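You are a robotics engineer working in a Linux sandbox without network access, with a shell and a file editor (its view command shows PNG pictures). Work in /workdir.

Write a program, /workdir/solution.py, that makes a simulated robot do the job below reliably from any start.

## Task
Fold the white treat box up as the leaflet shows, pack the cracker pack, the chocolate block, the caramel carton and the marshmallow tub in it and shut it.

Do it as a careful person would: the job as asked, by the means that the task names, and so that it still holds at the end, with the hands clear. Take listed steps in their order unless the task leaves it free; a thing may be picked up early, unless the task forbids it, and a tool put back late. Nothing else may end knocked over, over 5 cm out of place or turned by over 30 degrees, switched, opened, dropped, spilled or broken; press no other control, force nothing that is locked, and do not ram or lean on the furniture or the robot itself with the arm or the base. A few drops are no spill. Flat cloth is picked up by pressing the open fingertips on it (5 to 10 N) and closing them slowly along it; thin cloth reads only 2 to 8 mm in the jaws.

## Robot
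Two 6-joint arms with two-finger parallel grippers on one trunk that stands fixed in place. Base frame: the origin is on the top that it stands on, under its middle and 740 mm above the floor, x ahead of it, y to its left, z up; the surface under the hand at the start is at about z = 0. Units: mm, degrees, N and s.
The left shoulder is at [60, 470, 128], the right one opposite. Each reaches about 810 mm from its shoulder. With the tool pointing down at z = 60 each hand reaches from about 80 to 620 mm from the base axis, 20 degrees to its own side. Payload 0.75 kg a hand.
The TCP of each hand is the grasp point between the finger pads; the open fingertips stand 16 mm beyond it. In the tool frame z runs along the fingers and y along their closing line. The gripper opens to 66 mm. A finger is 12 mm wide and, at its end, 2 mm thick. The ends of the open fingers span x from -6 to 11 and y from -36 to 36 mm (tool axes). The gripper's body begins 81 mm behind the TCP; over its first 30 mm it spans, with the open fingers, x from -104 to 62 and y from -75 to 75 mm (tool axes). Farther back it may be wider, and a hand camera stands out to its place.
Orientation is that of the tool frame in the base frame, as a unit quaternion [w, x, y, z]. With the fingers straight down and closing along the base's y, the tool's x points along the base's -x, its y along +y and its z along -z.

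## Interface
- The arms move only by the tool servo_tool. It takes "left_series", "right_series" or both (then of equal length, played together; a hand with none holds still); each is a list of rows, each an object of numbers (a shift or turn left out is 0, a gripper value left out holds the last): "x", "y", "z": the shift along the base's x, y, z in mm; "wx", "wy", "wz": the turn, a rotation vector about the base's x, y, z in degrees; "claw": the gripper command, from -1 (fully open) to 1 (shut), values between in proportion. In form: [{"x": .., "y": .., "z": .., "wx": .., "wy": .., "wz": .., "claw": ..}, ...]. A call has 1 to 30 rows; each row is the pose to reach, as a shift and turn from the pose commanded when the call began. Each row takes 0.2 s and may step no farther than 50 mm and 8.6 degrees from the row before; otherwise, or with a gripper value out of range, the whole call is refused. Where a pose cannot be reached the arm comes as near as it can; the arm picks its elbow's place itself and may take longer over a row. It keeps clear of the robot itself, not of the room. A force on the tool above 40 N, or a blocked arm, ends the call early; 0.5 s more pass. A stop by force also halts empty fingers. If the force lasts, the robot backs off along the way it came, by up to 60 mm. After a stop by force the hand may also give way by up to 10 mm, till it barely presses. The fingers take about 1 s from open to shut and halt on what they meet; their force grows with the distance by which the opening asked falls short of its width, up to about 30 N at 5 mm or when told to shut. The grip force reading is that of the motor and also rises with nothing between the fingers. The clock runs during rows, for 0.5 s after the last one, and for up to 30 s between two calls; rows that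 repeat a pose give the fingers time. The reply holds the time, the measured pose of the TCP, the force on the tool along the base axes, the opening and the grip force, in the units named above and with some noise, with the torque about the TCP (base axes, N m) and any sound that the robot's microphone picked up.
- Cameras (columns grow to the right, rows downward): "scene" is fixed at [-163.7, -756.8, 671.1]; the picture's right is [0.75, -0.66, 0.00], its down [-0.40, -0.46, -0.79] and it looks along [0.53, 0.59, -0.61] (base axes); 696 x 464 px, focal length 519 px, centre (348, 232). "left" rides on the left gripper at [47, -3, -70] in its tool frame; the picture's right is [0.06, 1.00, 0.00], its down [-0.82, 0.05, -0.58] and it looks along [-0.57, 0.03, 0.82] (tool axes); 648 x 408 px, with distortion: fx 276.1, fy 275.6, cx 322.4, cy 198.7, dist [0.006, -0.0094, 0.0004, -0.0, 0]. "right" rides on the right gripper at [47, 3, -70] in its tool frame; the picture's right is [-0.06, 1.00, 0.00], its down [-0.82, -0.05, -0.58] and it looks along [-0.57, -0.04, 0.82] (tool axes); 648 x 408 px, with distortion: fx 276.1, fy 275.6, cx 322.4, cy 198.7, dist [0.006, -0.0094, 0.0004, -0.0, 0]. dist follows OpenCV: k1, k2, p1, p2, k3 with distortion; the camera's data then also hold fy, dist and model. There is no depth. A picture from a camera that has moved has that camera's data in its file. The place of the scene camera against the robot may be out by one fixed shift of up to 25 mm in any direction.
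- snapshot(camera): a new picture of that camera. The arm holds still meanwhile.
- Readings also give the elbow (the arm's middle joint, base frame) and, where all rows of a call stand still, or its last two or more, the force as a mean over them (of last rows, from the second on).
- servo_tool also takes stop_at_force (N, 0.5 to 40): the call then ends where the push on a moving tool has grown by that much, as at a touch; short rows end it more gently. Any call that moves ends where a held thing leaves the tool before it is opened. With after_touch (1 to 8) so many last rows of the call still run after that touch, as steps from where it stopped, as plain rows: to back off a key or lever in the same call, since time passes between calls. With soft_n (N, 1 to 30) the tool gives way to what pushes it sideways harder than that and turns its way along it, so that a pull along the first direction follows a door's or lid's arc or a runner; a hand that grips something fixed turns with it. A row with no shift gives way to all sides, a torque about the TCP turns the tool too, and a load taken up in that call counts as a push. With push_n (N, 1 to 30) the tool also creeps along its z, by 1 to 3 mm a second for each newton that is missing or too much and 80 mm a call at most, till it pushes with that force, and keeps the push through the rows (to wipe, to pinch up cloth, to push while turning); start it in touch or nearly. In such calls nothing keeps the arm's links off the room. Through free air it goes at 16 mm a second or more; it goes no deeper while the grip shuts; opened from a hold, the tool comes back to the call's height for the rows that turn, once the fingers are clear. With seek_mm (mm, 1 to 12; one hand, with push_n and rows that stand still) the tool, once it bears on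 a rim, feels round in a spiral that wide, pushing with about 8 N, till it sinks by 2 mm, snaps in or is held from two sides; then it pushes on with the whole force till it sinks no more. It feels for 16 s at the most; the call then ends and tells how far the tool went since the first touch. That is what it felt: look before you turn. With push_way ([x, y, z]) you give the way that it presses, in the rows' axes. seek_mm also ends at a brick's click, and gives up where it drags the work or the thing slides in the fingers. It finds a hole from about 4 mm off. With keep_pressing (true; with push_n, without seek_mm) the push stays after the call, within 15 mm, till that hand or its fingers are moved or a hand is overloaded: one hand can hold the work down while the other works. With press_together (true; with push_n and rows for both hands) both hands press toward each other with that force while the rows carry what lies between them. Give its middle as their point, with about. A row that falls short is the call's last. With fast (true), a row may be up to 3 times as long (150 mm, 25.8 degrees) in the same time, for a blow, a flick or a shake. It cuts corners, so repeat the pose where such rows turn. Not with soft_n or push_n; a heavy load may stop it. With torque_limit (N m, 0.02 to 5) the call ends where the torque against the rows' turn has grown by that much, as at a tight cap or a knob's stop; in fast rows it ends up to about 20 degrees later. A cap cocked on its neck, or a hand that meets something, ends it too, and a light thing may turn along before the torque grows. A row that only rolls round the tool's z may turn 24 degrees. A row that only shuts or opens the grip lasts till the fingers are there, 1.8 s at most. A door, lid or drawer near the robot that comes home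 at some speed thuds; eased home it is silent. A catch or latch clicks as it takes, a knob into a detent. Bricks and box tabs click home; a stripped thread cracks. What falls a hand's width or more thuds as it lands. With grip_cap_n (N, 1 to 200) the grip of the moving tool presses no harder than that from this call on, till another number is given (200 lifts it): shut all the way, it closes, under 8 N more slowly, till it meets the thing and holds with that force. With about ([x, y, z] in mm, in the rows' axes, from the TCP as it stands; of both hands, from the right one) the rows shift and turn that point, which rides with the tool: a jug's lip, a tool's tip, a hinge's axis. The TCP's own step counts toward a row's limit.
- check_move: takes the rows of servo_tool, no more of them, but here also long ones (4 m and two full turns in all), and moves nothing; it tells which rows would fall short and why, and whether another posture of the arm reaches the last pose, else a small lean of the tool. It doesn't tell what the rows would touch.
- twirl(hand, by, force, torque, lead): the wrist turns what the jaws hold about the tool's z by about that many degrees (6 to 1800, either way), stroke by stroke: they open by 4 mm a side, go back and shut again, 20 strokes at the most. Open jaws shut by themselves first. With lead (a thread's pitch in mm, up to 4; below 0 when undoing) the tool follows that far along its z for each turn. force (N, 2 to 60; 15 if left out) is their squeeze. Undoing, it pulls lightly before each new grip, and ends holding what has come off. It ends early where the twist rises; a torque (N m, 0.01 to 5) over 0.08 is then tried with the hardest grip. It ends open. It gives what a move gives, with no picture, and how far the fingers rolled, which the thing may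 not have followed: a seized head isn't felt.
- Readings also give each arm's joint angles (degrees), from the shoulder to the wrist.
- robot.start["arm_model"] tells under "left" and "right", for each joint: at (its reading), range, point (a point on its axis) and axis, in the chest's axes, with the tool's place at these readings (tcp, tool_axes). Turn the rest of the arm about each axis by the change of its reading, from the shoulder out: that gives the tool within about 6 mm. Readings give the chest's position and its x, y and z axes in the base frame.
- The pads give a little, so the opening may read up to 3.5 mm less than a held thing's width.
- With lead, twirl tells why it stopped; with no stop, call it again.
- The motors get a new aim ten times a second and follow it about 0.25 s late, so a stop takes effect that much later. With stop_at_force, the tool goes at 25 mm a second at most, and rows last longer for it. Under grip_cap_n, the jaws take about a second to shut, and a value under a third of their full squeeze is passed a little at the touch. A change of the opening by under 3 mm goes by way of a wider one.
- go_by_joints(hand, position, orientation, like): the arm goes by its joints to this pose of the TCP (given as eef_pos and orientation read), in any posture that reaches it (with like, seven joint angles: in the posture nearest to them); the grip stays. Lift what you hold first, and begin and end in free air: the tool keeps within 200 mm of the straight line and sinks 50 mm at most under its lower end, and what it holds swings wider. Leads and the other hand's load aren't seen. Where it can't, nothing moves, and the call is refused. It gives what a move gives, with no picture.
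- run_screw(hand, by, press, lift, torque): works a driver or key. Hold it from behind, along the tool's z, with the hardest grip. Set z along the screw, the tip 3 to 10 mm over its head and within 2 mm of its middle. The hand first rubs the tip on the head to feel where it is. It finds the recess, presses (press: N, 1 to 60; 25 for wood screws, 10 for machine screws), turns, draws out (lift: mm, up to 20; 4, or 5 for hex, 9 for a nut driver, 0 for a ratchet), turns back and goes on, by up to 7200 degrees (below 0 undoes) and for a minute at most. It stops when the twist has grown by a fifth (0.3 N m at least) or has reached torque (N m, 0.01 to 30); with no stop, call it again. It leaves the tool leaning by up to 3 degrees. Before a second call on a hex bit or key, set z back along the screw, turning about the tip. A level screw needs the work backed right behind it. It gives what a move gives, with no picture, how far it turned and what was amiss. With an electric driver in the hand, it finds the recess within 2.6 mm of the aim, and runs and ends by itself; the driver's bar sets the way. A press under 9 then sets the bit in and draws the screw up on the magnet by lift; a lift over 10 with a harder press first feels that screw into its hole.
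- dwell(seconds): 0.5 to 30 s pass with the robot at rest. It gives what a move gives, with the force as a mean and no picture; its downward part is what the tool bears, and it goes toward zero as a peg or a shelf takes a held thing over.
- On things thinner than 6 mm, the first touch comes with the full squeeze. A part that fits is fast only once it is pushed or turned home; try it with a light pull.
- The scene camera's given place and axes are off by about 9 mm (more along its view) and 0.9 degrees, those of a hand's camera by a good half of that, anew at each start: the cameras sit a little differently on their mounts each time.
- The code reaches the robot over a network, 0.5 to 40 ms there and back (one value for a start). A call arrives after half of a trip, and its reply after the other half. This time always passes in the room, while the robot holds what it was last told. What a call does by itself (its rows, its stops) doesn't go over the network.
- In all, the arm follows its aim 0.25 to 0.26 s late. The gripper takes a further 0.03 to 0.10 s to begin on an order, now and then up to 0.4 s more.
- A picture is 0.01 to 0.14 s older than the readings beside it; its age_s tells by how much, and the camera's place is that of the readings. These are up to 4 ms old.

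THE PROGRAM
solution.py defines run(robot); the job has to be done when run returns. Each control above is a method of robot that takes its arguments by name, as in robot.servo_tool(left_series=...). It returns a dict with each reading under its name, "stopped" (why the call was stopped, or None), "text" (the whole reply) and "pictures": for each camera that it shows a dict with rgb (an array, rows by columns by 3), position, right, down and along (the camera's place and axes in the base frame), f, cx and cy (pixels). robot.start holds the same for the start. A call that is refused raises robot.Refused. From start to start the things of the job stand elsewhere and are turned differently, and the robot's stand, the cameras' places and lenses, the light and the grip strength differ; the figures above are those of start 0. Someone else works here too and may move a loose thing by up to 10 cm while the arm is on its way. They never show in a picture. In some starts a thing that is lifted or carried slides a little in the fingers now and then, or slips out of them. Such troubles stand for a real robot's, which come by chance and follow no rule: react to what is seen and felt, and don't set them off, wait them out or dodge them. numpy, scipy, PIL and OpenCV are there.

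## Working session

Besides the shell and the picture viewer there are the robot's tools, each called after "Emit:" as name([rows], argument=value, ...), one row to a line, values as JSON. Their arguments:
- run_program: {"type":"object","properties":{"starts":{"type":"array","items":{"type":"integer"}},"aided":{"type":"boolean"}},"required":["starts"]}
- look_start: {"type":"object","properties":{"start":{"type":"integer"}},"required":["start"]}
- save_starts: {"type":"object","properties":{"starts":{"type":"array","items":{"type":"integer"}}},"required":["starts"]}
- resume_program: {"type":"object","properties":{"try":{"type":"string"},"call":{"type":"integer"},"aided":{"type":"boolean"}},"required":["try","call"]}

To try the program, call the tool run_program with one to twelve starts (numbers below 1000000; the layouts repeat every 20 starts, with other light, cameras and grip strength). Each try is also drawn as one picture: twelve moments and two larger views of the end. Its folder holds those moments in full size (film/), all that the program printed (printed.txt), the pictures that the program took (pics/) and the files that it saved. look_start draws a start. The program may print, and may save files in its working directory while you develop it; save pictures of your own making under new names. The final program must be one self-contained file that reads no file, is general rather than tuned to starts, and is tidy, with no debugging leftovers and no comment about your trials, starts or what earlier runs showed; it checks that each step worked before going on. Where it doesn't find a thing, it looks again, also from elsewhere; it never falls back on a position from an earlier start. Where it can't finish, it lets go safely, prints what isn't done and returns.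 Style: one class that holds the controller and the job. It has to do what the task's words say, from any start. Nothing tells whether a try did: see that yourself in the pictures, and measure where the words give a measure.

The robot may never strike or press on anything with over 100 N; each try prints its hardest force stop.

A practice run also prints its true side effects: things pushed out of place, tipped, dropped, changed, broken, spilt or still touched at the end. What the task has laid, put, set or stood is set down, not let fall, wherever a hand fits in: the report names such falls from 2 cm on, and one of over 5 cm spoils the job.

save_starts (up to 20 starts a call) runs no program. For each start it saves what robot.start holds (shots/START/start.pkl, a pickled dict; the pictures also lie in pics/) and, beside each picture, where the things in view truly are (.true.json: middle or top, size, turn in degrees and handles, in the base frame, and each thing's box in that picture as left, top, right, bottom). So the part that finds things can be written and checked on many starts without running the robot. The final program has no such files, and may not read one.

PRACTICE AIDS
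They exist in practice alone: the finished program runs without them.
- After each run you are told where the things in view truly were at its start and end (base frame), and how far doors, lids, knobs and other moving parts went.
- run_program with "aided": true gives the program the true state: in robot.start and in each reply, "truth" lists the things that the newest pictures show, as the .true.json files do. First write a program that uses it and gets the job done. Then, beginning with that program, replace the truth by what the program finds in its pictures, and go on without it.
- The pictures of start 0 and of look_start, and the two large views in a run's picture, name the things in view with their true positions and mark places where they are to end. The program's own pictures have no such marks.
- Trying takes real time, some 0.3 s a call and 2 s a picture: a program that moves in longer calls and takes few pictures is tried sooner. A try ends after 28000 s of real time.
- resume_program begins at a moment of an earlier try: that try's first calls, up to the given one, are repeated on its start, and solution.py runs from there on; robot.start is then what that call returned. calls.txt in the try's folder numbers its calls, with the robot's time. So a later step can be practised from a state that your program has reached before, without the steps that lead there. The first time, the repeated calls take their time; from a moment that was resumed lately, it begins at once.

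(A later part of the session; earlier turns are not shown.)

```bash
cd /workdir/src && ls -la && wc -l *.py && cat mk.sh && cat a_head.py b_arm.py
```

```text
total 220
drwxr-xr-x  2 agent agent  4096 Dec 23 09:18 .
drwxr-xr-x 11 agent agent  4096 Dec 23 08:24 ..
-rw-r--r--  1 agent agent  5797 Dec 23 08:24 a_head.py
-rw-r--r--  1 agent agent 11119 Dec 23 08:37 b_arm.py
-rw-r--r--  1 agent agent 17448 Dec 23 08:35 c_see.py
-rw-r--r--  1 agent agent   775 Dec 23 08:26 cases.py
-rw-r--r--  1 agent agent 11890 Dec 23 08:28 d_treats.py
-rw-r--r--  1 agent agent  6811 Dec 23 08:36 dbg.py
-rw-r--r--  1 agent agent  3587 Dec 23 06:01 dry.py
-rw-r--r--  1 agent agent  1822 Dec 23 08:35 dryfix.py
-rw-r--r--  1 agent agent  4134 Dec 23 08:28 e_track.py
-rw-r--r--  1 agent agent   231 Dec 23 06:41 ed.py
-rw-r--r--  1 agent agent  1142 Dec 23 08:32 ev.py
-rw-r--r--  1 agent agent 21241 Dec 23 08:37 f_fold.py
-rw-r--r--  1 agent agent   571 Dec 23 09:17 fw.py
-rw-r--r--  1 agent agent   555 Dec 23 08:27 lifts.py
-rw-r--r--  1 agent agent  1403 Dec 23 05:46 load.py
-rwxr-xr-x  1 agent agent    73 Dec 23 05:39 mk.sh
-rw-r--r--  1 agent agent  1129 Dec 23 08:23 mkdata.py
-rw-r--r--  1 agent agent   450 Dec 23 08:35 ov.py
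-rw-r--r--  1 agent agent   876 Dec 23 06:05 replay.py
-rw-r--r--  1 agent agent  1023 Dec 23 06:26 show.py
-rw-r--r--  1 agent agent   223 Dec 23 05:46 st.py
-rw-r--r--  1 agent agent 18537 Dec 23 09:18 state.py
-rw-r--r--  1 agent agent  1178 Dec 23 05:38 t1.py
-rw-r--r--  1 agent agent   147 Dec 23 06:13 t2.py
-rw-r--r--  1 agent agent   716 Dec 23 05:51 t3.py
-rw-r--r--  1 agent agent   710 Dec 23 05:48 t3b.py
-rw-r--r--  1 agent agent   271 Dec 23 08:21 v1.py
-rw-r--r--  1 agent agent   291 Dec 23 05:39 x1.py
-rw-r--r--  1 agent agent    36 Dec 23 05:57 x2.py
-rw-r--r--  1 agent agent  2104 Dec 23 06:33 x3.py
-rw-r--r--  1 agent agent  1647 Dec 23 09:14 x4.py
-rw-r--r--  1 agent agent   277 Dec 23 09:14 x5.py
-rw-r--r--  1 agent agent   958 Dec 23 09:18 x6.py
   141 a_head.py
   210 b_arm.py
   312 c_see.py
    12 cases.py
   240 d_treats.py
    96 dbg.py
    40 dry.py
    42 dryfix.py
    69 e_track.py
     4 ed.py
    14 ev.py
   385 f_fold.py
     8 fw.py
     8 lifts.py
    21 load.py
    15 mkdata.py
     9 ov.py
    15 replay.py
    11 show.py
     4 st.py
     1 state.py
    17 t1.py
     3 t2.py
    13 t3.py
     8 t3b.py
     8 v1.py
     5 x1.py
     2 x2.py
    27 x3.py
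    19 x4.py
     3 x5.py
    11 x6.py
  1773 total
#!/bin/bash
cd /workdir/src; cat [a-h]_*.py dbg.py "$@" > ../solution.py
"""Folds the white treat box, packs the four treats in it and shuts it.

Units are mm, degrees and N. A hand's pose is that of the point between its fingertips.
The box frame lies under the middle of the box's floor, y toward the front wall, z up.
"""
from contextlib import suppress
from itertools import product
from types import SimpleNamespace

import cv2
import numpy as np
from scipy.optimize import least_squares
from scipy.spatial.transform import Rotation


def vec(*values):
    return np.array(values, float)


def sin(angle):
    return np.sin(np.radians(angle))


def cos(angle):
    return np.cos(np.radians(angle))


def atan2(y, x):
    return np.degrees(np.arctan2(y, x))


def norm(v):
    return np.linalg.norm(v, axis=-1)


def normal(along):
    """Unit vectors across directions in a picture."""
    return along[:, ::-1] * (-1, 1) / (norm(along)[:, None] + 1e-9)


def wrap(angle, period=360):
    return (angle + period / 2) % period - period / 2


def rot(x=0., y=0., z=0.):
    """Matrix of a rotation vector."""
    return cv2.Rodrigues(np.radians(vec(x, y, z)))[0]


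def rotvec(matrix):
    return np.degrees(Rotation.from_matrix(matrix).as_rotvec())


def ray(angle):
    """Direction in the box's y-z plane: 0 is to the front, 90 is up."""
    return vec(0, cos(angle), sin(angle))


def placed(pose, points):
    """Points of a thing that stands at (x, y, yaw), in the base frame."""
    return np.asarray(points, float) @ rot(z=pose[2]).T + (pose[0], pose[1], 0)


def mirrored(half):
    return half + [(-x, y) for x, y in half[::-1]]


# The arms. Their soft joints give way by SAG and COMPLIANCE (degrees per N m) and FRICTION.
LEFT, RIGHT = HANDS = "left", "right"
SIDE, OTHER = {LEFT: -1, RIGHT: 1}, {LEFT: RIGHT, RIGHT: LEFT}
SHOULDER = {LEFT: vec(60, 470, 128), RIGHT: vec(60, -470, 128)}
UPPER_ARM, FOREARM, HAND, FINGERTIP = vec(59.55, 0, 300), 300, 199.75, 16
JOINT_LOW, JOINT_HIGH = vec(-172, -101, 14, -172, -102, -172), vec(172, 67, 175, 172, 123, 172)
SAG = vec(0, -.145, -.12, -.5, -.25, 0)
FRICTION = vec(.05, .75, .38, .14, .28, .25)
COMPLIANCE = vec(.43, .24, .22, .6, .3, 2)
OPEN = 66
UP, NO_FORCE = vec(0, 0, 1), vec(0, 0, 0)
DOWN = np.diag([-1., 1, -1])
ACROSS = {hand: rot(z=90 * SIDE[hand]) @ DOWN for hand in HANDS}
FINGER = np.array([(-2, 32, 17), (12, 32, 17), (12, 37, 17), (-17, 32, -45), (21, 60, -45)])
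GRIPPER = np.array([*product((-6, 11), (-36, 36), (0,)), *product((-15, 20), (-58, 58), (-60,)),
                    *product((-30, 30), (-75, 0, 75), (-95, -130)),
                    *product((-110, 70), (-25, 25), (-85, -140)),
                    *product((-35, 35), (-35, 35), (-215,))], float)

# The card: for each panel its parent, a point of its crease, the way out from it, its outline.
CARD = 3
PANELS = {
    "floor": (None, None, None, mirrored([(91.5, -96.6), (91.5, 96.5)])),
    "front wall": ("floor", (0, 96.5), (0, 1), mirrored([(92.5, 96.5), (92.5, 144.4)])),
    "wall top": ("front wall", (0, 144.4), (0, 1), mirrored([(88.4, 144.4), (88.4, 151.3)])),
    "inner wall": ("wall top", (0, 151.3), (0, 1), mirrored(
        [(88.4, 151.3), (85.7, 197.3), (67.5, 197.3), (65.3, 200.2), (34.7, 200.2),
         (32.5, 197.3)])),
    "back wall": ("floor", (0, -96.6), (0, -1), mirrored([(91.4, -144.4), (91.4, -96.6)])),
    "lid": ("back wall", (0, -144.4), (0, -1), mirrored([(87.6, -327), (87.6, -144.4)])),
    "flap": ("lid", (0, -327), (0, -1), mirrored([(71, -368.2), (82.9, -327)])),
}
HANDED_PANELS = {
    "side": ("floor", (91.5, 0), (1, 0), [(91.5, -94), (139.3, -94), (139.3, 94), (91.5, 94)]),
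    "front ear": ("{} side", (91.5, 93.3), (0, 1),
                  [(94.4, 94), (137.3, 94), (137.2, 133), (127.4, 153), (94.4, 153)]),
    "back ear": ("{} side", (91.5, -93.3), (0, -1),
                 [(94.4, -148.5), (127.6, -148.5), (137.3, -128.5), (137.3, -94), (94.4, -94)]),
    "wing": ("lid", (87.6, -235), (1, 0),
             [(87.6, -321.5), (127, -305.7), (127, -194), (119, -178.5), (111, -166.5),
              (102, -156.5), (94, -152), (87.6, -151)]),
}
FLANK = {"far": 1, "near": -1}
PANELS.update({
    f"{flank} {name}": (parent.format(flank), (s * at[0], at[1]), (s * out[0], out[1]),
                        [(s * x, y) for x, y in outline[::s]])
    for flank, s in FLANK.items() for name, (parent, at, out, outline) in HANDED_PANELS.items()})
FOLDS = {"side": range(0, 100, 3), "ear": range(-21, 130, 3), "wing": range(0, 135, 3),
         "flap": range(0, 100, 3), "wall": range(0, 95, 4), "top": range(0, 95, 7),
         "lid": range(0, 100, 6)}
SLOTS = [(s * x, 89.75) for s in (1, -1) for x in (38, 46, 54, 62)]
WALL, LID = 47.9, 182.6
FRONT, BACK = vec(0, 96.5, CARD / 2), vec(0, -96.6, CARD / 2)
PRESS, PULL, MOST_TILT = 18, 4, 43
BODY_PLACE, LID_PLACE = vec(250, -75, 0), vec(285, 75, 0)
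ASIDE = {"far": vec(-20, 0, 0), "near": vec(20, 0, 0)}

# The treats: size, place in the box, colour against the white card, light (1) or dark (-1) print,
# and the lines of print on their tops as (half length, place, height).
TREATS = {
    "marshmallow tub": SimpleNamespace(
        size=(54, 54, 36), place=(38, -36), colour=(1, .73, .86), ink=-1,
        lines=((12, 4, 5), (17, -3, 5))),
    "cracker pack": SimpleNamespace(
        size=(70, 52, 30), place=(-36, -36), colour=(.4, .56, .8), ink=1,
        lines=((17, 12.5, 7), (27, 2, 7), (24, -10.5, 1), (24, -16, 1))),
    "caramel carton": SimpleNamespace(
        size=(52, 46, 30), place=(-40, 38), colour=(.9, .6, .21), ink=-1,
        lines=((9.5, 10, 5), (20, 2, 5), (18, -9, 1), (18, -14.5, 1))),
    "chocolate block": SimpleNamespace(
        size=(74, 40, 19), place=(34, 38), colour=(.54, .38, .28), ink=1,
        lines=((11, 10.5, 6.5), (28, .5, 6.5), (26, -8, 1), (26, -12.5, 1))),
}
TUB = "marshmallow tub"


class TreatBoxJob:
    """Drives the two arms and does the job."""

    def __init__(self, robot):
        self.robot = robot
        self.reading = robot.start
        self.heard = ""
        self.offsets = {hand: np.zeros(12) for hand in HANDS}
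        self.mount, self.command, self.goal, self.drift = {}, {}, {}, {}
        for hand in HANDS:
            picture = robot.start["pictures"][hand]
            tip, axes = self.forward(hand, self.joints(hand))[:2]
            lens = np.column_stack([picture[key] for key in ("right", "down", "along")])
            self.mount[hand] = (picture["position"] - tip) @ axes, rot(*rotvec(axes.T @ lens))
            self.rebase(hand)
        self.rim, self.card_map = self.sample_card()
        self.angles = dict.fromkeys(PANELS, 0.)
        self.box = None
        self.sightings, self.blank_poses = [], []
        self.white, self.treats = dict.fromkeys(HANDS, 1), {}
        self.spots = self.held = None
        self.attempt = 0

    # ------------------------------------------------------------------ arm model

    @staticmethod
    def forward(hand, q):
        """Fingertip point, tool axes, and each joint's place and axis."""
        s = SIDE[hand]
        upper = rot(z=s * q[0]) @ rot(y=q[1])
        fore = upper @ rot(y=q[2])
        bent = fore @ rot(z=s * q[3]) @ rot(y=q[4])
        tool = bent @ rot(z=s * q[5])
        elbow = SHOULDER[hand] + upper @ UPPER_ARM
        wrist = elbow + FOREARM * fore[:, 2]
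        places = np.array([SHOULDER[hand], SHOULDER[hand], elbow, wrist, wrist, wrist])
        axes = np.array([s * UP, upper[:, 1], upper[:, 1], s * fore[:, 2], bent[:, 1],
                         s * tool[:, 2]])
        return wrist + (HAND + FINGERTIP) * tool[:, 2], tool, places, axes

    @staticmethod
    def inverse(hand, tip, tool):
        """Joint angles of a pose; NaN beyond the arm's length."""
        wrist = tip - (HAND + FINGERTIP) * tool[:, 2] - SHOULDER[hand]
        upper, crook = norm(UPPER_ARM), atan2(UPPER_ARM[0], UPPER_ARM[2])
        bend = (wrist @ wrist - upper ** 2 - FOREARM ** 2) / (2 * upper * FOREARM)
        if abs(bend) > 1:
            return np.full(6, np.nan)
        bend = np.degrees(np.arccos(bend))
        swing = atan2(wrist[1], wrist[0])
        lift = (atan2(norm(wrist[:2]), wrist[2])
                - atan2(FOREARM * sin(bend), upper + FOREARM * cos(bend)))
        m = (rot(z=swing) @ rot(y=lift + bend)).T @ tool
        s = SIDE[hand]
        return vec(s * swing, lift - crook, bend + crook, s * atan2(m[1, 2], m[0, 2]),
                   atan2(norm(m[:2, 2]), m[2, 2]), s * atan2(m[2, 1], -m[2, 0]))

    def reachable(self, hand, tip, tool, margin=0):
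        q = self.inverse(hand, tip, tool)
        return bool(np.all((q > JOINT_LOW + margin) & (q < JOINT_HIGH - margin)))

    def give(self, hand, q, force=NO_FORCE):
        """How far the joints give way under the arm's weight and a push of the fingertips."""
        tip, tool, places, axes = self.forward(hand, q)
        weight = np.zeros(6)
        for joints, mass, centre in ((2, .8, places[1:3].mean(0)), (4, .74, places[2:4].mean(0)),
                                     (5, .9, places[3] + 80 * tool[:, 2])):
            weight[:joints] -= 9.81e-3 * mass * np.cross(axes, centre - places)[:joints, 2]
        return SAG * weight + COMPLIANCE * (np.cross(axes, tip - places) @ force) / 1000

    def joints(self, hand):
        tool = Rotation.from_quat(np.roll(self.reading[hand + "_orientation"], -1)).as_matrix()
        return self.inverse(hand, self.reading[hand + "_eef_pos"] + FINGERTIP * tool[:, 2], tool)

    def pose(self, hand):
        return self.forward(hand, self.joints(hand) + self.offsets[hand][:6])[:2]

    def opening(self, hand):
        return float(self.reading[hand + "_grip_width"])

    @staticmethod
    def room(tip, tool):
        """Gap between the hand and the trunk behind it or the leaflet stand ahead of it."""
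        x, y, z = (GRIPPER @ tool.T + tip).T
        trunk = np.hypot(x + .3 * z, y) - 45
        leaflet = np.maximum(430 + .7 * z - x, y - 150)
        return min(trunk.min(), leaflet.min())

    # ------------------------------------------------------------------ motion

    def rebase(self, hand):
        """Takes up the motion from where the hand has come to rest."""
        q = self.joints(hand)
        self.command[hand] = self.forward(hand, q + self.give(hand, q))[:2]
        self.goal[hand] = (*self.pose(hand), self.opening(hand), NO_FORCE)
        self.drift[hand] = np.zeros(6)

    def approach(self, hand, *waypoints):
        """Moves through free air; the next moves make up for what the hand misses its goal by."""
        self.move(hand, *waypoints, step=20, settle=3)
        tip, tool = self.pose(hand)
        place, axes = self.command[hand]
        self.command[hand] = place + tip - self.goal[hand][0], axes @ self.goal[hand][1].T @ tool

    def interpolate(self, ways, step, turn, jaw):
        """Cuts the hands' waypoints (tip, axes, opening, force; None keeps) into equal rows."""
        paths = {hand: [self.goal[hand]] for hand in ways}
        for i in range(max(map(len, ways.values()))):
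            legs, rows = {}, 1
            for hand, way in ways.items():
                old = paths[hand][-1]
                new = [o if n is None else n
                       for o, n in zip(old, (*way[min(i, len(way) - 1)], None, None, None))]
                leg = new[0] - old[0], rotvec(new[1] @ old[1].T), new[2] - old[2], new[3] - old[3]
                rows = max(rows, norm(leg[0]) / step, norm(leg[1]) / turn, abs(leg[2]) / jaw,
                           norm(leg[3]) / 6)
                legs[hand] = old, leg
            for hand, (old, leg) in legs.items():
                paths[hand] += [(old[0] + f * leg[0], rot(*(f * leg[1])) @ old[1],
                                 old[2] + f * leg[2], old[3] + f * leg[3])
                                for f in np.linspace(0, 1, int(np.ceil(rows)) + 1)[1:]]
        return paths

    def commands(self, hand, path, settle):
        """Poses to command so that the soft arm follows a path and pushes as it says."""
        last, out = self.inverse(hand, *path[0][:2]), [self.command[hand]]
        for i, (tip, tool, _, force) in enumerate(path[1:], 2):
            q = self.inverse(hand, tip, tool)
            if not self.reachable(hand, tip, tool, -3):
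                raise InterruptedError(f"the {hand} hand cannot reach {tip.round()}")
            self.drift[hand] = np.clip(self.drift[hand] + (q - last) / .15, -1, 1)
            if settle and i == len(path):
                self.drift[hand] = np.zeros(6)
            last = q
            aim = q - self.offsets[hand][:6] + self.give(hand, q, force)
            tip, tool = self.forward(hand, aim + FRICTION * self.drift[hand])[:2]
            shift, turn = tip - out[-1][0], rotvec(tool @ out[-1][1].T)
            share = 1 / max(1, norm(shift) / 46, norm(turn) / 8)
            out.append((out[-1][0] + share * shift, rot(*(share * turn)) @ out[-1][1]))
        return out[1:]

    def row(self, hand, tip, tool, opening):
        place, axes = self.command[hand]
        shift = tip - place - FINGERTIP * (tool[:, 2] - axes[:, 2])
        values = *shift, *rotvec(tool @ axes.T), np.clip(1 - 2 * opening / OPEN, -1, 1)
        return dict(zip(("x", "y", "z", "wx", "wy", "wz", "claw"), map(float, values)))

    def move_both(self, ways, step=35, turn=6.5, jaw=14, settle=2, slippery=False, **options):
        """Moves hands through their waypoints. A stop raises InterruptedError, but for the
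        card leaving the jaws in a slippery move."""
        paths = {hand: path + path[-1:] * settle
                 for hand, path in self.interpolate(ways, step, turn, jaw).items()}
        poses = {hand: self.commands(hand, paths[hand], settle) for hand in ways}
        done, total = 0, max(map(len, poses.values()))
        while done < total:
            end = min(done + 30, total)
            series = {hand + "_series": [self.row(hand, *poses[hand][i], paths[hand][i + 1][2])
                                         for i in range(done, end)] for hand in ways}
            self.reading = self.robot.servo_tool(**series, **options)
            self.heard += str(self.reading.get("heard") or "")
            stop = self.reading["stopped"]
            for hand in ways:
                self.command[hand], self.goal[hand] = poses[hand][end - 1], paths[hand][end]
                if (any(key.startswith(hand + " hand out of reach") for key in self.reading)
                        and norm(self.pose(hand)[0] - self.goal[hand][0]) > 18):
                    stop = f"the {hand} hand falls short"
            for hand in ways if stop else ():
                self.rebase(hand)
            if stop and not (slippery and "left the tool" in stop):
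                raise InterruptedError(stop)
            rows_run = [int(word) for word in (stop or "").split() if word.isdigit()]
            done = done + max(rows_run[0], 1) if rows_run else end

    def move(self, hand, *waypoints, **options):
        self.move_both({hand: waypoints}, **options)

    def travel(self, hand, tip, tool, opening=OPEN, force=NO_FORCE, over=110):
        """Goes up to a safe height, across and round the trunk, and down to a pose."""
        here, axes = self.goal[hand][:2]
        start, end = (vec(p[0], p[1], max(p[2], over)) for p in (here, tip))
        if not self.reachable(hand, end, tool, -3):
            raise InterruptedError(f"the {hand} hand cannot reach {end.round()}")
        start = start if self.reachable(hand, start, axes, -3) else here
        q0, q1 = self.inverse(hand, start, axes), self.inverse(hand, end, tool)
        way = [(start, None, None, NO_FORCE)]
        stages = int(max(abs(q1 - q0).max() / 25, norm(end - start) / 60))
        for f in np.linspace(0, 1, stages + 2)[1:-1]:
            on_arc, turned = self.forward(hand, q0 + f * (q1 - q0))[:2]
            on_line = start + f * (end - start)
            if norm(on_line[:2]) < 160:
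                on_line[0] = np.sqrt(160 ** 2 - on_line[1] ** 2)
            bearings = [atan2(*(point - SHOULDER[hand])[1::-1]) for point in (on_line, on_arc)]
            stage = on_line, rot(z=bearings[0] - bearings[1]) @ turned
            near = abs(self.inverse(hand, *stage) - q0 - f * (q1 - q0)).max() < 90
            way.append(stage if near and self.reachable(hand, *stage, 5) else (on_arc, turned))
        self.move(hand, *way, (end, tool, opening), (tip, tool, opening, force), settle=1)

    def stand_by(self, hand):
        """Takes a hand out of the other one's way and view."""
        tip = vec(250, -330 * SIDE[hand], 220)
        if norm(self.goal[hand][0] - tip) > 5:
            self.travel(hand, tip, ACROSS[hand])

    def at(self, x, y, z, tool=None, opening=None, force=None):
        """Waypoint from a pose and a force in the box frame."""
        turn = rot(z=self.box[2])
        return (placed(self.box, (x, y, z)), None if tool is None else turn @ tool, opening,
                None if force is None else turn @ vec(*force))
```

```bash
cd /workdir/src && cat f_fold.py
```

```text
    # ------------------------------------------------------------------ folding

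    def hold(self, hand, x, y, tool, force, z=CARD):
        """Holds the card down with the open fingertips."""
        z += 6 * abs(tool[2, 0])
        self.travel(hand, *self.at(x, y, z + 25, tool)[:2])
        self.approach(hand, self.at(x, y, z + 12))
        self.move(hand, self.at(x, y, z), self.at(x, y, z, force=-force * UP), step=6)

    def slide(self, place, slack):
        """Slides the card toward a place if it lies farther off than slack; True if it had to."""
        start, change = self.box, wrap(place - self.box, vec(9999, 9999, 360))
        if norm(change * (1, 1, 3)) < slack:
            return False
        spots = {RIGHT: -165, LEFT: 15} if start[1] > -130 else {RIGHT: -35, LEFT: 170}
        tools, ways = {LEFT: rot(x=-18) @ ACROSS[LEFT], RIGHT: rot(x=15) @ ACROSS[RIGHT]}, {}
        if start[1] < -220 or not self.reachable(LEFT, *self.at(0, spots[LEFT], 140, tools[LEFT])[:2]):
            spots, change = {RIGHT: 150}, change * (1, .75, .3)
        for hand, y in spots.items():
            self.hold(hand, 0, y, tools[hand], 7)
            tip = self.goal[hand][0]
            way = placed(start + change, (0, y, tip[2])) - tip
            ways[hand] = [(tip, None, None, 2.5 * way / max(norm(way), 10) - 7 * UP),
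                          (tip + way, rot(z=start[2] + change[2]) @ tools[hand])]
        try:
            self.move_both(ways, step=4, turn=2, settle=2)
        finally:
            gone, whole = np.sum([(norm(self.pose(hand)[0] - a[0]), norm(b[0] - a[0]))
                                  for hand, (a, b) in ways.items()], 0)
            self.box = start + change * min(1, gone / whole)
        self.let_go()
        return True

    def stroke(self, hand, tool, crease, out, length, start, end, force=PRESS):
        """Bends a narrow panel from angle start toward end. One fingertip holds the card down
        inside the crease; the other takes the panel by its edge as the hand rocks up and shuts."""
        crease, out = vec(*crease, CARD), vec(*out, 0)

        def at(tilt, span, inset, press=0., opening=OPEN, z=0., pull=0.):
            turn = rot(*(tilt * np.cross(out, UP)))
            return self.at(*(crease - inset * out + turn @ out * span / 2 + z * UP), turn @ tool,
                           opening, -press * UP - pull * out)

        edge, flat = self.chord(start, length, 0)[0], start < 6
        if flat:
            inset, tilt = 71 - length, self.tilt
            self.approach(hand, *(at(-4, OPEN, inset - 10, z=z) for z in (65, 25, 10)))
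            self.move(hand, *(at(tilt - 2, OPEN, inset + deeper, press, z=1.6)
                              for deeper, press in ((-10, 0), (-10, 3), (3, 3), (0, PRESS))), step=3.5)
            self.move(hand, at(tilt - self.ramp, OPEN, inset, PRESS), at(tilt, OPEN, inset, PRESS, 56), jaw=1.5,
                      settle=0, grip_cap_n=12)
        else:
            inset, tilt = min(length + 8, OPEN - 1 - edge), -1.5
            self.approach(hand, *(at(tilt, OPEN, inset - 6, z=z) for z in (60, 10)))
            self.move(hand, at(tilt, OPEN, inset, z=5), at(tilt, OPEN, inset),
                      at(tilt, OPEN, inset, PRESS), step=4)
            self.move(hand, at(tilt, inset + edge, inset, PRESS, inset + edge - 5, pull=PULL), jaw=3,
                      settle=2, grip_cap_n=10.5 if start < 45 else 14)
        span = self.opening(hand)
        foot = span + 1 - edge if start < 45 else inset
        middle = (self.pose(hand)[0] - placed(self.box, crease)) @ rot(z=self.box[2])
        inset = span / 2 - middle @ out if flat else inset
        path, way_back = self.rocking(length, foot, tilt, start, end), [at(0, OPEN, inset, PRESS / 2)]
        for leg in np.array_split(path, len(path) // 6 + 1):
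            self.move(hand, *(at(a, span, inset, np.interp(angle, (132, 148), (PRESS, force)),
                                 span - np.interp(angle - a, (70, 110), (8, 3)),
                                 pull=np.interp(angle - a, (50, 80), (PULL, 0)))
                              for angle, a, span in leg[::-1][::self.skip if flat else 1][::-1]), settle=0, slippery=True)
            way_back += [at(a, span, inset, PRESS / 2, min(OPEN, span + 3)) for _, a, span in leg[::3]]
            if self.opening(hand) > leg[-1, 2] + 7 or flat and self.reading[hand + "_finger_force"] < 2:
                break
        self.move(hand, *way_back[::-1], slippery=True, grip_cap_n=200)
        self.move(hand, at(0, OPEN, inset, z=3), at(0, OPEN, inset - 8, z=15), at(0, OPEN, 20, z=65),
                  step=15)

    @staticmethod
    def chord(angle, radius, foot):
        """From the inner fingertip to a point on the outside of a panel, as (outward, up)."""
        return vec(foot + radius * cos(angle) + CARD / 2 * sin(angle),
                   radius * sin(angle) - CARD / 2 * (1 + cos(angle)))

    def rocking(self, length, foot, tilt, start, end):
        """The hand's tilt and span for each angle of a panel whose edge rests on the outer pad."""
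        seat, path = self.chord(start, length, foot) @ (-sin(tilt), cos(tilt)), []
        end = max(end if foot > length - 5 else min(end, 132), start + 6)
        for angle in np.arange(end, start + 2, -4)[::-1]:
            edge, flank = (self.chord(angle, r, foot) for r in (length, max(foot - 16, 29)))
            tilt = atan2(edge[1], edge[0]) - np.degrees(np.arcsin(min(seat / norm(edge), .8)))
            if path and angle > 90:
                tilt = max(tilt, path[-1][1] + 5)
            if path and tilt > MOST_TILT and angle < MOST_TILT + 42:
                break
            tilt = min(tilt, MOST_TILT, atan2(flank[1], flank[0]) if angle > 90 else 90)
            if angle - tilt < 90:
                span = edge @ (cos(tilt), sin(tilt))
            elif tilt == MOST_TILT:
                span = (foot * sin(angle) + CARD / 2 * (1 + cos(angle))) / sin(angle - tilt)
            else:
                span = norm(flank)
            path.append((angle, tilt, min(span, OPEN + 2)))

    def fold(self, name, tool, place, enough, end, force=PRESS):
        """Overbends a side, a wing or the flap till it stays up by itself."""
        _, crease, out, outline = PANELS[name]
        self.locate(RIGHT, *crease, tool, name)
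        if self.angles[name] > enough - max(0, self.attempt - 9) / 2:
            return True
        if not self.slide(place, 22):
            self.stroke(RIGHT, tool, crease, out, max(np.subtract(outline, crease) @ out),
                        self.angles[name], end, force)
        return False

    def turn_ear(self, hand, name):
        """Sweeps an ear round and pinches it against the inside of its side wall."""
        crease = vec(*PANELS[name][1], 0)
        sx, sy, _ = np.sign(crease)

        def at(angle, gap=0, z=15, opening=None):
            turn = rot(-sy * np.interp(angle, (0, 60, 110, 170), (10, 20, 20, 10)),
                       sx * np.interp(angle, (20, 100), (26, 0)))
            gap += np.interp(angle, (0, 45, 90, 135, 175), (3.5, 7, 8, 6, 2.5))
            radius = np.interp(angle, (0, 90, 150), (44, 36, 38))
            finger = crease + (sx, sy, 1) * (rot(z=angle) @ vec(gap, radius, z))
            span = max(4, np.interp(angle, (100, 140), (104, 93)) - sx * finger[0])
            return self.at(*(finger + turn[:, 0] * sx * span / 2), turn @ ACROSS[hand], opening or span)

        self.travel(hand, *at(0, 35, 90)[:3], over=90)
        self.move(hand, at(0, 22), step=25)
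        self.move(hand, *(at(angle) for angle in range(0, 171, 10)), at(172, opening=8), step=9,
                  settle=3, slippery=True)
        self.move(hand, at(150, opening=36), at(130), at(105), at(105, z=80), slippery=True)

    def fold_ear(self, name, place):
        sx, sy = np.sign(PANELS[name][1])
        hand = LEFT if sy > 0 else RIGHT
        self.locate(hand, sx * 50, sy * 120, ACROSS[hand], name)
        if self.angles[name] > 65:
            return True
        if not self.slide(place, 25):
            self.hold(OTHER[hand], -15 * sx, -8 - 32 * sy,
                      rot(x=22 * sy) @ rot(z=25 * sx * sy) @ ACROSS[OTHER[hand]], 14)
            self.turn_ear(hand, name)
            self.let_go()
        return False

    def crease_inner_wall(self):
        self.locate(LEFT, -20, 150, DOWN, "wall top", height=85)
        angle = self.angles["inner wall"] + self.angles["wall top"]
        if angle < 13 and not self.slide(BODY_PLACE, 25):
            self.stroke(LEFT, DOWN, (0, 144.4), (0, 1), 52.9, angle, 58)
        return angle >= 13

    def under_front(self, finger, force=NO_FORCE):
        """Waypoint with the outer fingertip of the open, leaning hand at a point."""
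        return self.at(*(finger - ray(-38) * OPEN / 2), rot(x=-38) @ DOWN, OPEN, force)

    def over_front(self, angle, bend, radius=22, push=0., press=0.):
        """Waypoint with the inner fingertip on the inner wall, bent against the front wall."""
        finger = FRONT + WALL * ray(angle) + radius * ray(angle + bend)
        tilt = np.interp(bend, (20, 80, 140), (-33, -20, 0))
        span = max(6, np.interp(bend, (110, 145), (108, 98)) - finger[1]) / cos(tilt)
        return self.at(*(finger + ray(tilt) * span / 2), rot(x=tilt) @ DOWN, span,
                       push * ray(angle + bend + 90) - press * UP)

    def raise_front(self):
        """Runs a fingertip in under the inner wall and swings the front wall up."""
        def wall(angle, push=0):
            return self.under_front(FRONT + WALL * ray(angle) + 36 * ray(angle + 10),
                                    push * ray(angle + 100))

        self.approach(LEFT, *(self.under_front(vec(0, y, z)) for y, z in ((220, 10), (208, 10))))
        self.move(LEFT, *(self.under_front(vec(0, y, 6)) for y in (203, 190)),
                  *(wall(angle, 3) for angle in range(4, 85, 5)), step=9, settle=0)
        self.move(LEFT, wall(60), wall(40), self.under_front(vec(0, 190, 95)), step=15)

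    def roll_front(self, bends):
        """Rolls the inner wall over the ears."""
        for leg in np.array_split(bends, len(bends) // 3):
            self.move(LEFT, *(self.over_front(91, b, np.interp(b, (20, 110, 160), (21, 24, 42)),
                                              np.interp(b, (110, 140), (17, 0)),
                                              np.interp(b, (30, 70, 120, 140), (6, 0, 0, 6)))
                              for b in leg), settle=0, slippery=True)
            if self.pose(LEFT)[0][2] > max(40, self.goal[LEFT][0][2] + 4):
                raise InterruptedError("the inner wall does not pass over the ears")

    def pinch_front(self):
        """Pinches the foot of the inner wall home, rocking so that its tabs ride over the floor."""
        for _ in range(4):
            for y, z, opening, tilt, force in ((86, 6, 29, 0, (0, 0, -4)), (90, 8, 0, 0, (0, 3, 0)),
                                               (93, 8, 0, -9, (0, 6, 5))):
                self.move(LEFT, self.at(0, y, z, rot(x=tilt) @ DOWN, opening, force), step=4, jaw=5,
                          settle=4, slippery=True)
                if self.opening(LEFT) < 11:
                    return

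    def lock_front(self):
        self.locate(LEFT, -20, 105, DOWN, "front wall", "wall top", height=110)
        wall, bend = self.angles["front wall"], self.angles["inner wall"] + self.angles["wall top"]
        if wall > 80 and bend > 150:
            self.angles.update({name: 89. for name, angle in self.angles.items() if angle > 60})
            return True
        if self.slide(BODY_PLACE, 25):
            return False
        self.travel(LEFT, *self.under_front(vec(0, 225, 100))[:2])
        self.hold(RIGHT, 0, -35, rot(x=35) @ ACROSS[RIGHT], 20)
        if wall < 28:
            self.raise_front()
        if bend > 75:
            self.move(LEFT, *(self.under_front(FRONT + 35 * ray(angle), angle / 20 * ray(angle + 90))
                              for angle in range(22, 89, 6)), step=15)
        else:
            self.move(LEFT, self.over_front(45, -25, 70), self.over_front(45, -40, 35),
                      self.over_front(48, -5),
                      *(self.over_front(angle, 10, push=4) for angle in range(56, 93, 6)), settle=0)
            self.roll_front(np.r_[16:59:6])
            self.move(LEFT, *(self.over_front(angle, 10) for angle in (91, 70, 91)), step=7)
        self.roll_front(np.r_[(bend - 5 if bend > 75 else 16):156:6])
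        self.pinch_front()
        self.let_go()
        return False

    def press_tabs(self):
        """Presses on the front wall's top till its tabs have clicked into their slots."""
        self.locate(LEFT, 0, 110, ACROSS[LEFT], height=110)
        self.hold(LEFT, 0, 88, ACROSS[LEFT], 16 + 4 * self.attempt, WALL + CARD)
        self.let_go()
        return "click" in self.heard or self.attempt > 1

    # ------------------------------------------------------------------ the lid

    def behind_lid(self, wall, lid, radius, push=0., gap=0., tilt=35):
        """Waypoint with a fingertip on the outside of the lid, for angles of back wall and lid."""
        finger = BACK + WALL * ray(180 - wall) + rot(x=-wall - lid) @ vec(0, -radius, -3.5 - gap)
        span = np.interp(wall + lid, (20, 60, 90, 120), (4, 50, 50, 4))
        return self.at(*(finger - ray(tilt) * span / 2), rot(x=tilt) @ DOWN, span,
                       push * ray(90 - wall - lid))

    def swing_back_wall(self, angles, push):
        self.move(RIGHT, *(self.behind_lid(a, 0, np.interp(a, (50, 85), (170, 120)), push)
                           for a in angles))

    def reach_under_lid(self):
        self.travel(RIGHT, *self.at(0, -370, 15, rot(x=35) @ DOWN, 4)[:3], over=210)
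        self.move(RIGHT, self.at(0, -315, 15))

    def raise_back(self):
        """Lifts the lid by a wing, gets a finger under it and creases the back wall upright."""
        def at(angle, opening, height=24, pull=0):
            turn = rot(x=-angle)
            return self.at(*(BACK + turn @ vec(-86.5, -120, height)), rot(x=-.38 * angle) @ ACROSS[RIGHT],
                           opening, turn @ vec(0, -pull, pull))

        self.locate(LEFT, 0, 70, ACROSS[LEFT], "back wall", height=100)
        if self.angles["back wall"] > 20:
            return True
        if self.angles["back wall"] > 8 or not self.slide(LID_PLACE, 25):
            self.hold(LEFT, 0, 35, rot(x=-15) @ ACROSS[LEFT], 12)
            if self.angles["back wall"] <= 8:
                self.travel(RIGHT, *at(0, 40, 60)[:3])
                self.approach(RIGHT, at(0, 40))
                self.move(RIGHT, at(0, 0), settle=3)
                self.move(RIGHT, *(at(angle, 0, pull=3) for angle in range(5, 56, 5)))
                self.move(RIGHT, *(at(angle, 0) for angle in range(50, 24, -5)))
                self.move(RIGHT, at(25, 40), at(25, 40, 80))
            self.reach_under_lid()
            self.swing_back_wall(range(10, 91, 5), 1.5)
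            self.swing_back_wall(range(85, 14, -5), 0)
            self.move(RIGHT, self.at(0, -380, 60))
            self.let_go()
        return False

    def astride(self, turn, bend, push=0., press=0., gap=0., span=None, tilt=None):
        """Waypoint with one fingertip on the lid and one on its flap."""
        hinge, down, outward = BACK + WALL * UP, ray(90 - turn), ray(270 - turn - bend)
        on_lid = hinge + 150 * ray(180 - turn) - (2.5 + gap) * down
        on_flap = (hinge + LID * ray(180 - turn) + 27 * ray(180 - turn - bend) + CARD / 2 * outward
                   - gap * down)
        span = span or norm(on_flap - on_lid)
        tilt = atan2(*(on_flap - on_lid)[:0:-1]) if tilt is None else tilt
        return self.at(*(on_lid + ray(tilt) * span / 2), rot(x=tilt) @ DOWN, span,
                       press * down - push * outward)

    def shut(self):
        """Swings the lid over, bends its flap in behind the front wall and presses it home."""
        self.locate(LEFT, 0, 110, ACROSS[LEFT], "back wall", "lid", height=120)
        if self.angles["back wall"] + self.angles["lid"] > 177:
            return True
        self.travel(LEFT, *self.at(0, 125, 50, rot(x=-45) @ ACROSS[LEFT])[:2])
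        self.move(LEFT, self.at(0, 105, 42), step=10)
        self.reach_under_lid()
        self.swing_back_wall(range(10, 91, 5), 1.5)
        self.move(RIGHT, *(self.behind_lid(89, lid, np.interp(lid, (5, 45), (120, 90)), 2.5, 0,
                                           np.interp(lid, (30, 60), (35, 45))) for lid in range(5, 66, 5)))
        self.move(LEFT, self.at(0, 135, 55), self.at(0, 200, 130))
        self.angles.update({"back wall": 90., "lid": 62., "far wing": 90., "near wing": 90., "flap": 60.})
        self.watch(LEFT, -10, 135, DOWN, height=160)
        self.angles["flap"] = 88.
        self.travel(LEFT, *self.at(0, 160, 150, rot(x=-10) @ DOWN)[:2])
        self.approach(LEFT, self.astride(155, 55, gap=20, span=OPEN, tilt=-5))
        self.move(LEFT, self.astride(155, 55, press=1, span=OPEN, tilt=0), self.astride(157, 60, press=2),
                  step=6)
        self.move(RIGHT, self.behind_lid(90, 63, 80, gap=20, tilt=45),
                  self.at(0, -125, 100, rot(x=30) @ ACROSS[RIGHT], OPEN), self.at(0, -120, 35),
                  self.at(0, -104, 35))
        for bend, push in (75, 3.7), (90, 6.3), (105, 9):
            self.move_both({LEFT: [self.astride(160, bend, push, 2)],
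                            RIGHT: [self.at(0, -104, 35, force=(0, push * sin(bend - 20), 0))]},
                           step=2, turn=3, jaw=3, slippery=True)
        self.move(LEFT, *(self.astride(turn, 105, 8, 2) for turn in (163, 166, 169)), step=5, slippery=True)
        self.move_both({LEFT: [self.astride(turn, 90, press=press, span=60, tilt=tilt)
                               for turn, press, tilt in ((170, 3, -10), (175, 4, 5), (181, 8, 8))],
                        RIGHT: [self.at(0, -108, 35, force=NO_FORCE)]},
                       step=4, turn=4, settle=3, slippery=True)
        self.move_both({LEFT: [self.astride(180, 90, gap=100, span=60, tilt=0)],
                        RIGHT: [self.at(0, -220, 60)]})
        return False

    # ------------------------------------------------------------------ the job

    def find_blank(self):
        for hand in HANDS:
            self.stand_by(hand)
            self.approach(hand, (self.goal[hand][0] - 15 * UP,))
        self.box = self.spot_blank(self.survey(RIGHT))
        return self.calibrate(9, 8)

    def centre_blank(self):
        self.locate(RIGHT, 0, 40, ACROSS[RIGHT])
        return not self.slide(BODY_PLACE, 15) and self.calibrate(7, 3)

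    def steps(self):
        """Each step looks at how things stand: it returns True if it is done, or else works on."""
        yield "finding the flat card", 3, self.find_blank
        yield "finding the treats", 3, self.find_treats
        for name in TREATS:
            yield f"setting the {name} aside", 8, self.set_aside, name
        yield "sliding the card to the middle", 8, self.centre_blank
        for flank in FLANK:
            yield (f"raising the {flank} side", 25, self.fold, flank + " side", ACROSS[RIGHT],
                   BODY_PLACE + ASIDE[flank], 83, 156, 27)
        for flank in FLANK:
            yield (f"turning the {flank} front ear in", 8, self.fold_ear, flank + " front ear",
                   BODY_PLACE + ASIDE[flank])
        yield "creasing the inner wall", 10, self.crease_inner_wall
        yield "rolling the front wall over the ears", 10, self.lock_front
        yield "pressing the tabs home", 5, self.press_tabs
        for flank in FLANK:
            yield (f"turning the {flank} back ear in", 8, self.fold_ear, flank + " back ear",
                   LID_PLACE + 3 * ASIDE["far"])
        for flank in FLANK:
            yield (f"creasing the {flank} wing", 25, self.fold, flank + " wing", ACROSS[RIGHT],
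                   LID_PLACE + ASIDE[flank], 88, 176)
        yield "creasing the flap", 25, self.fold, "flap", DOWN, LID_PLACE + ASIDE["near"], 58, 110
        yield "raising the back wall", 6, self.raise_back
        for name in TREATS:
            yield f"packing the {name}", 8, self.pack, name
        yield "shutting the lid", 5, self.shut

    def run(self):
        steps = list(self.steps())
        for done, (_, attempts, step, *arguments) in enumerate(steps):
            if not self.persist(attempts, step, *arguments):
                print("Not done:", ", ".join(title for title, *_ in steps[done:]))
                break
        for hand in HANDS:
            with suppress(InterruptedError, self.robot.Refused):
                self.let_go()
                self.stand_by(hand)

    def persist(self, attempts, step, *arguments):
        for self.attempt in range(attempts):
            try:
                if step(*arguments):
                    return True
            except (InterruptedError, self.robot.Refused) as trouble:
                self.recover(trouble)
        return False

    def recover(self, trouble):
        print("Starting the step anew:", trouble)
        for _ in range(3):
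            with suppress(InterruptedError, self.robot.Refused):
                return self.let_go()
```

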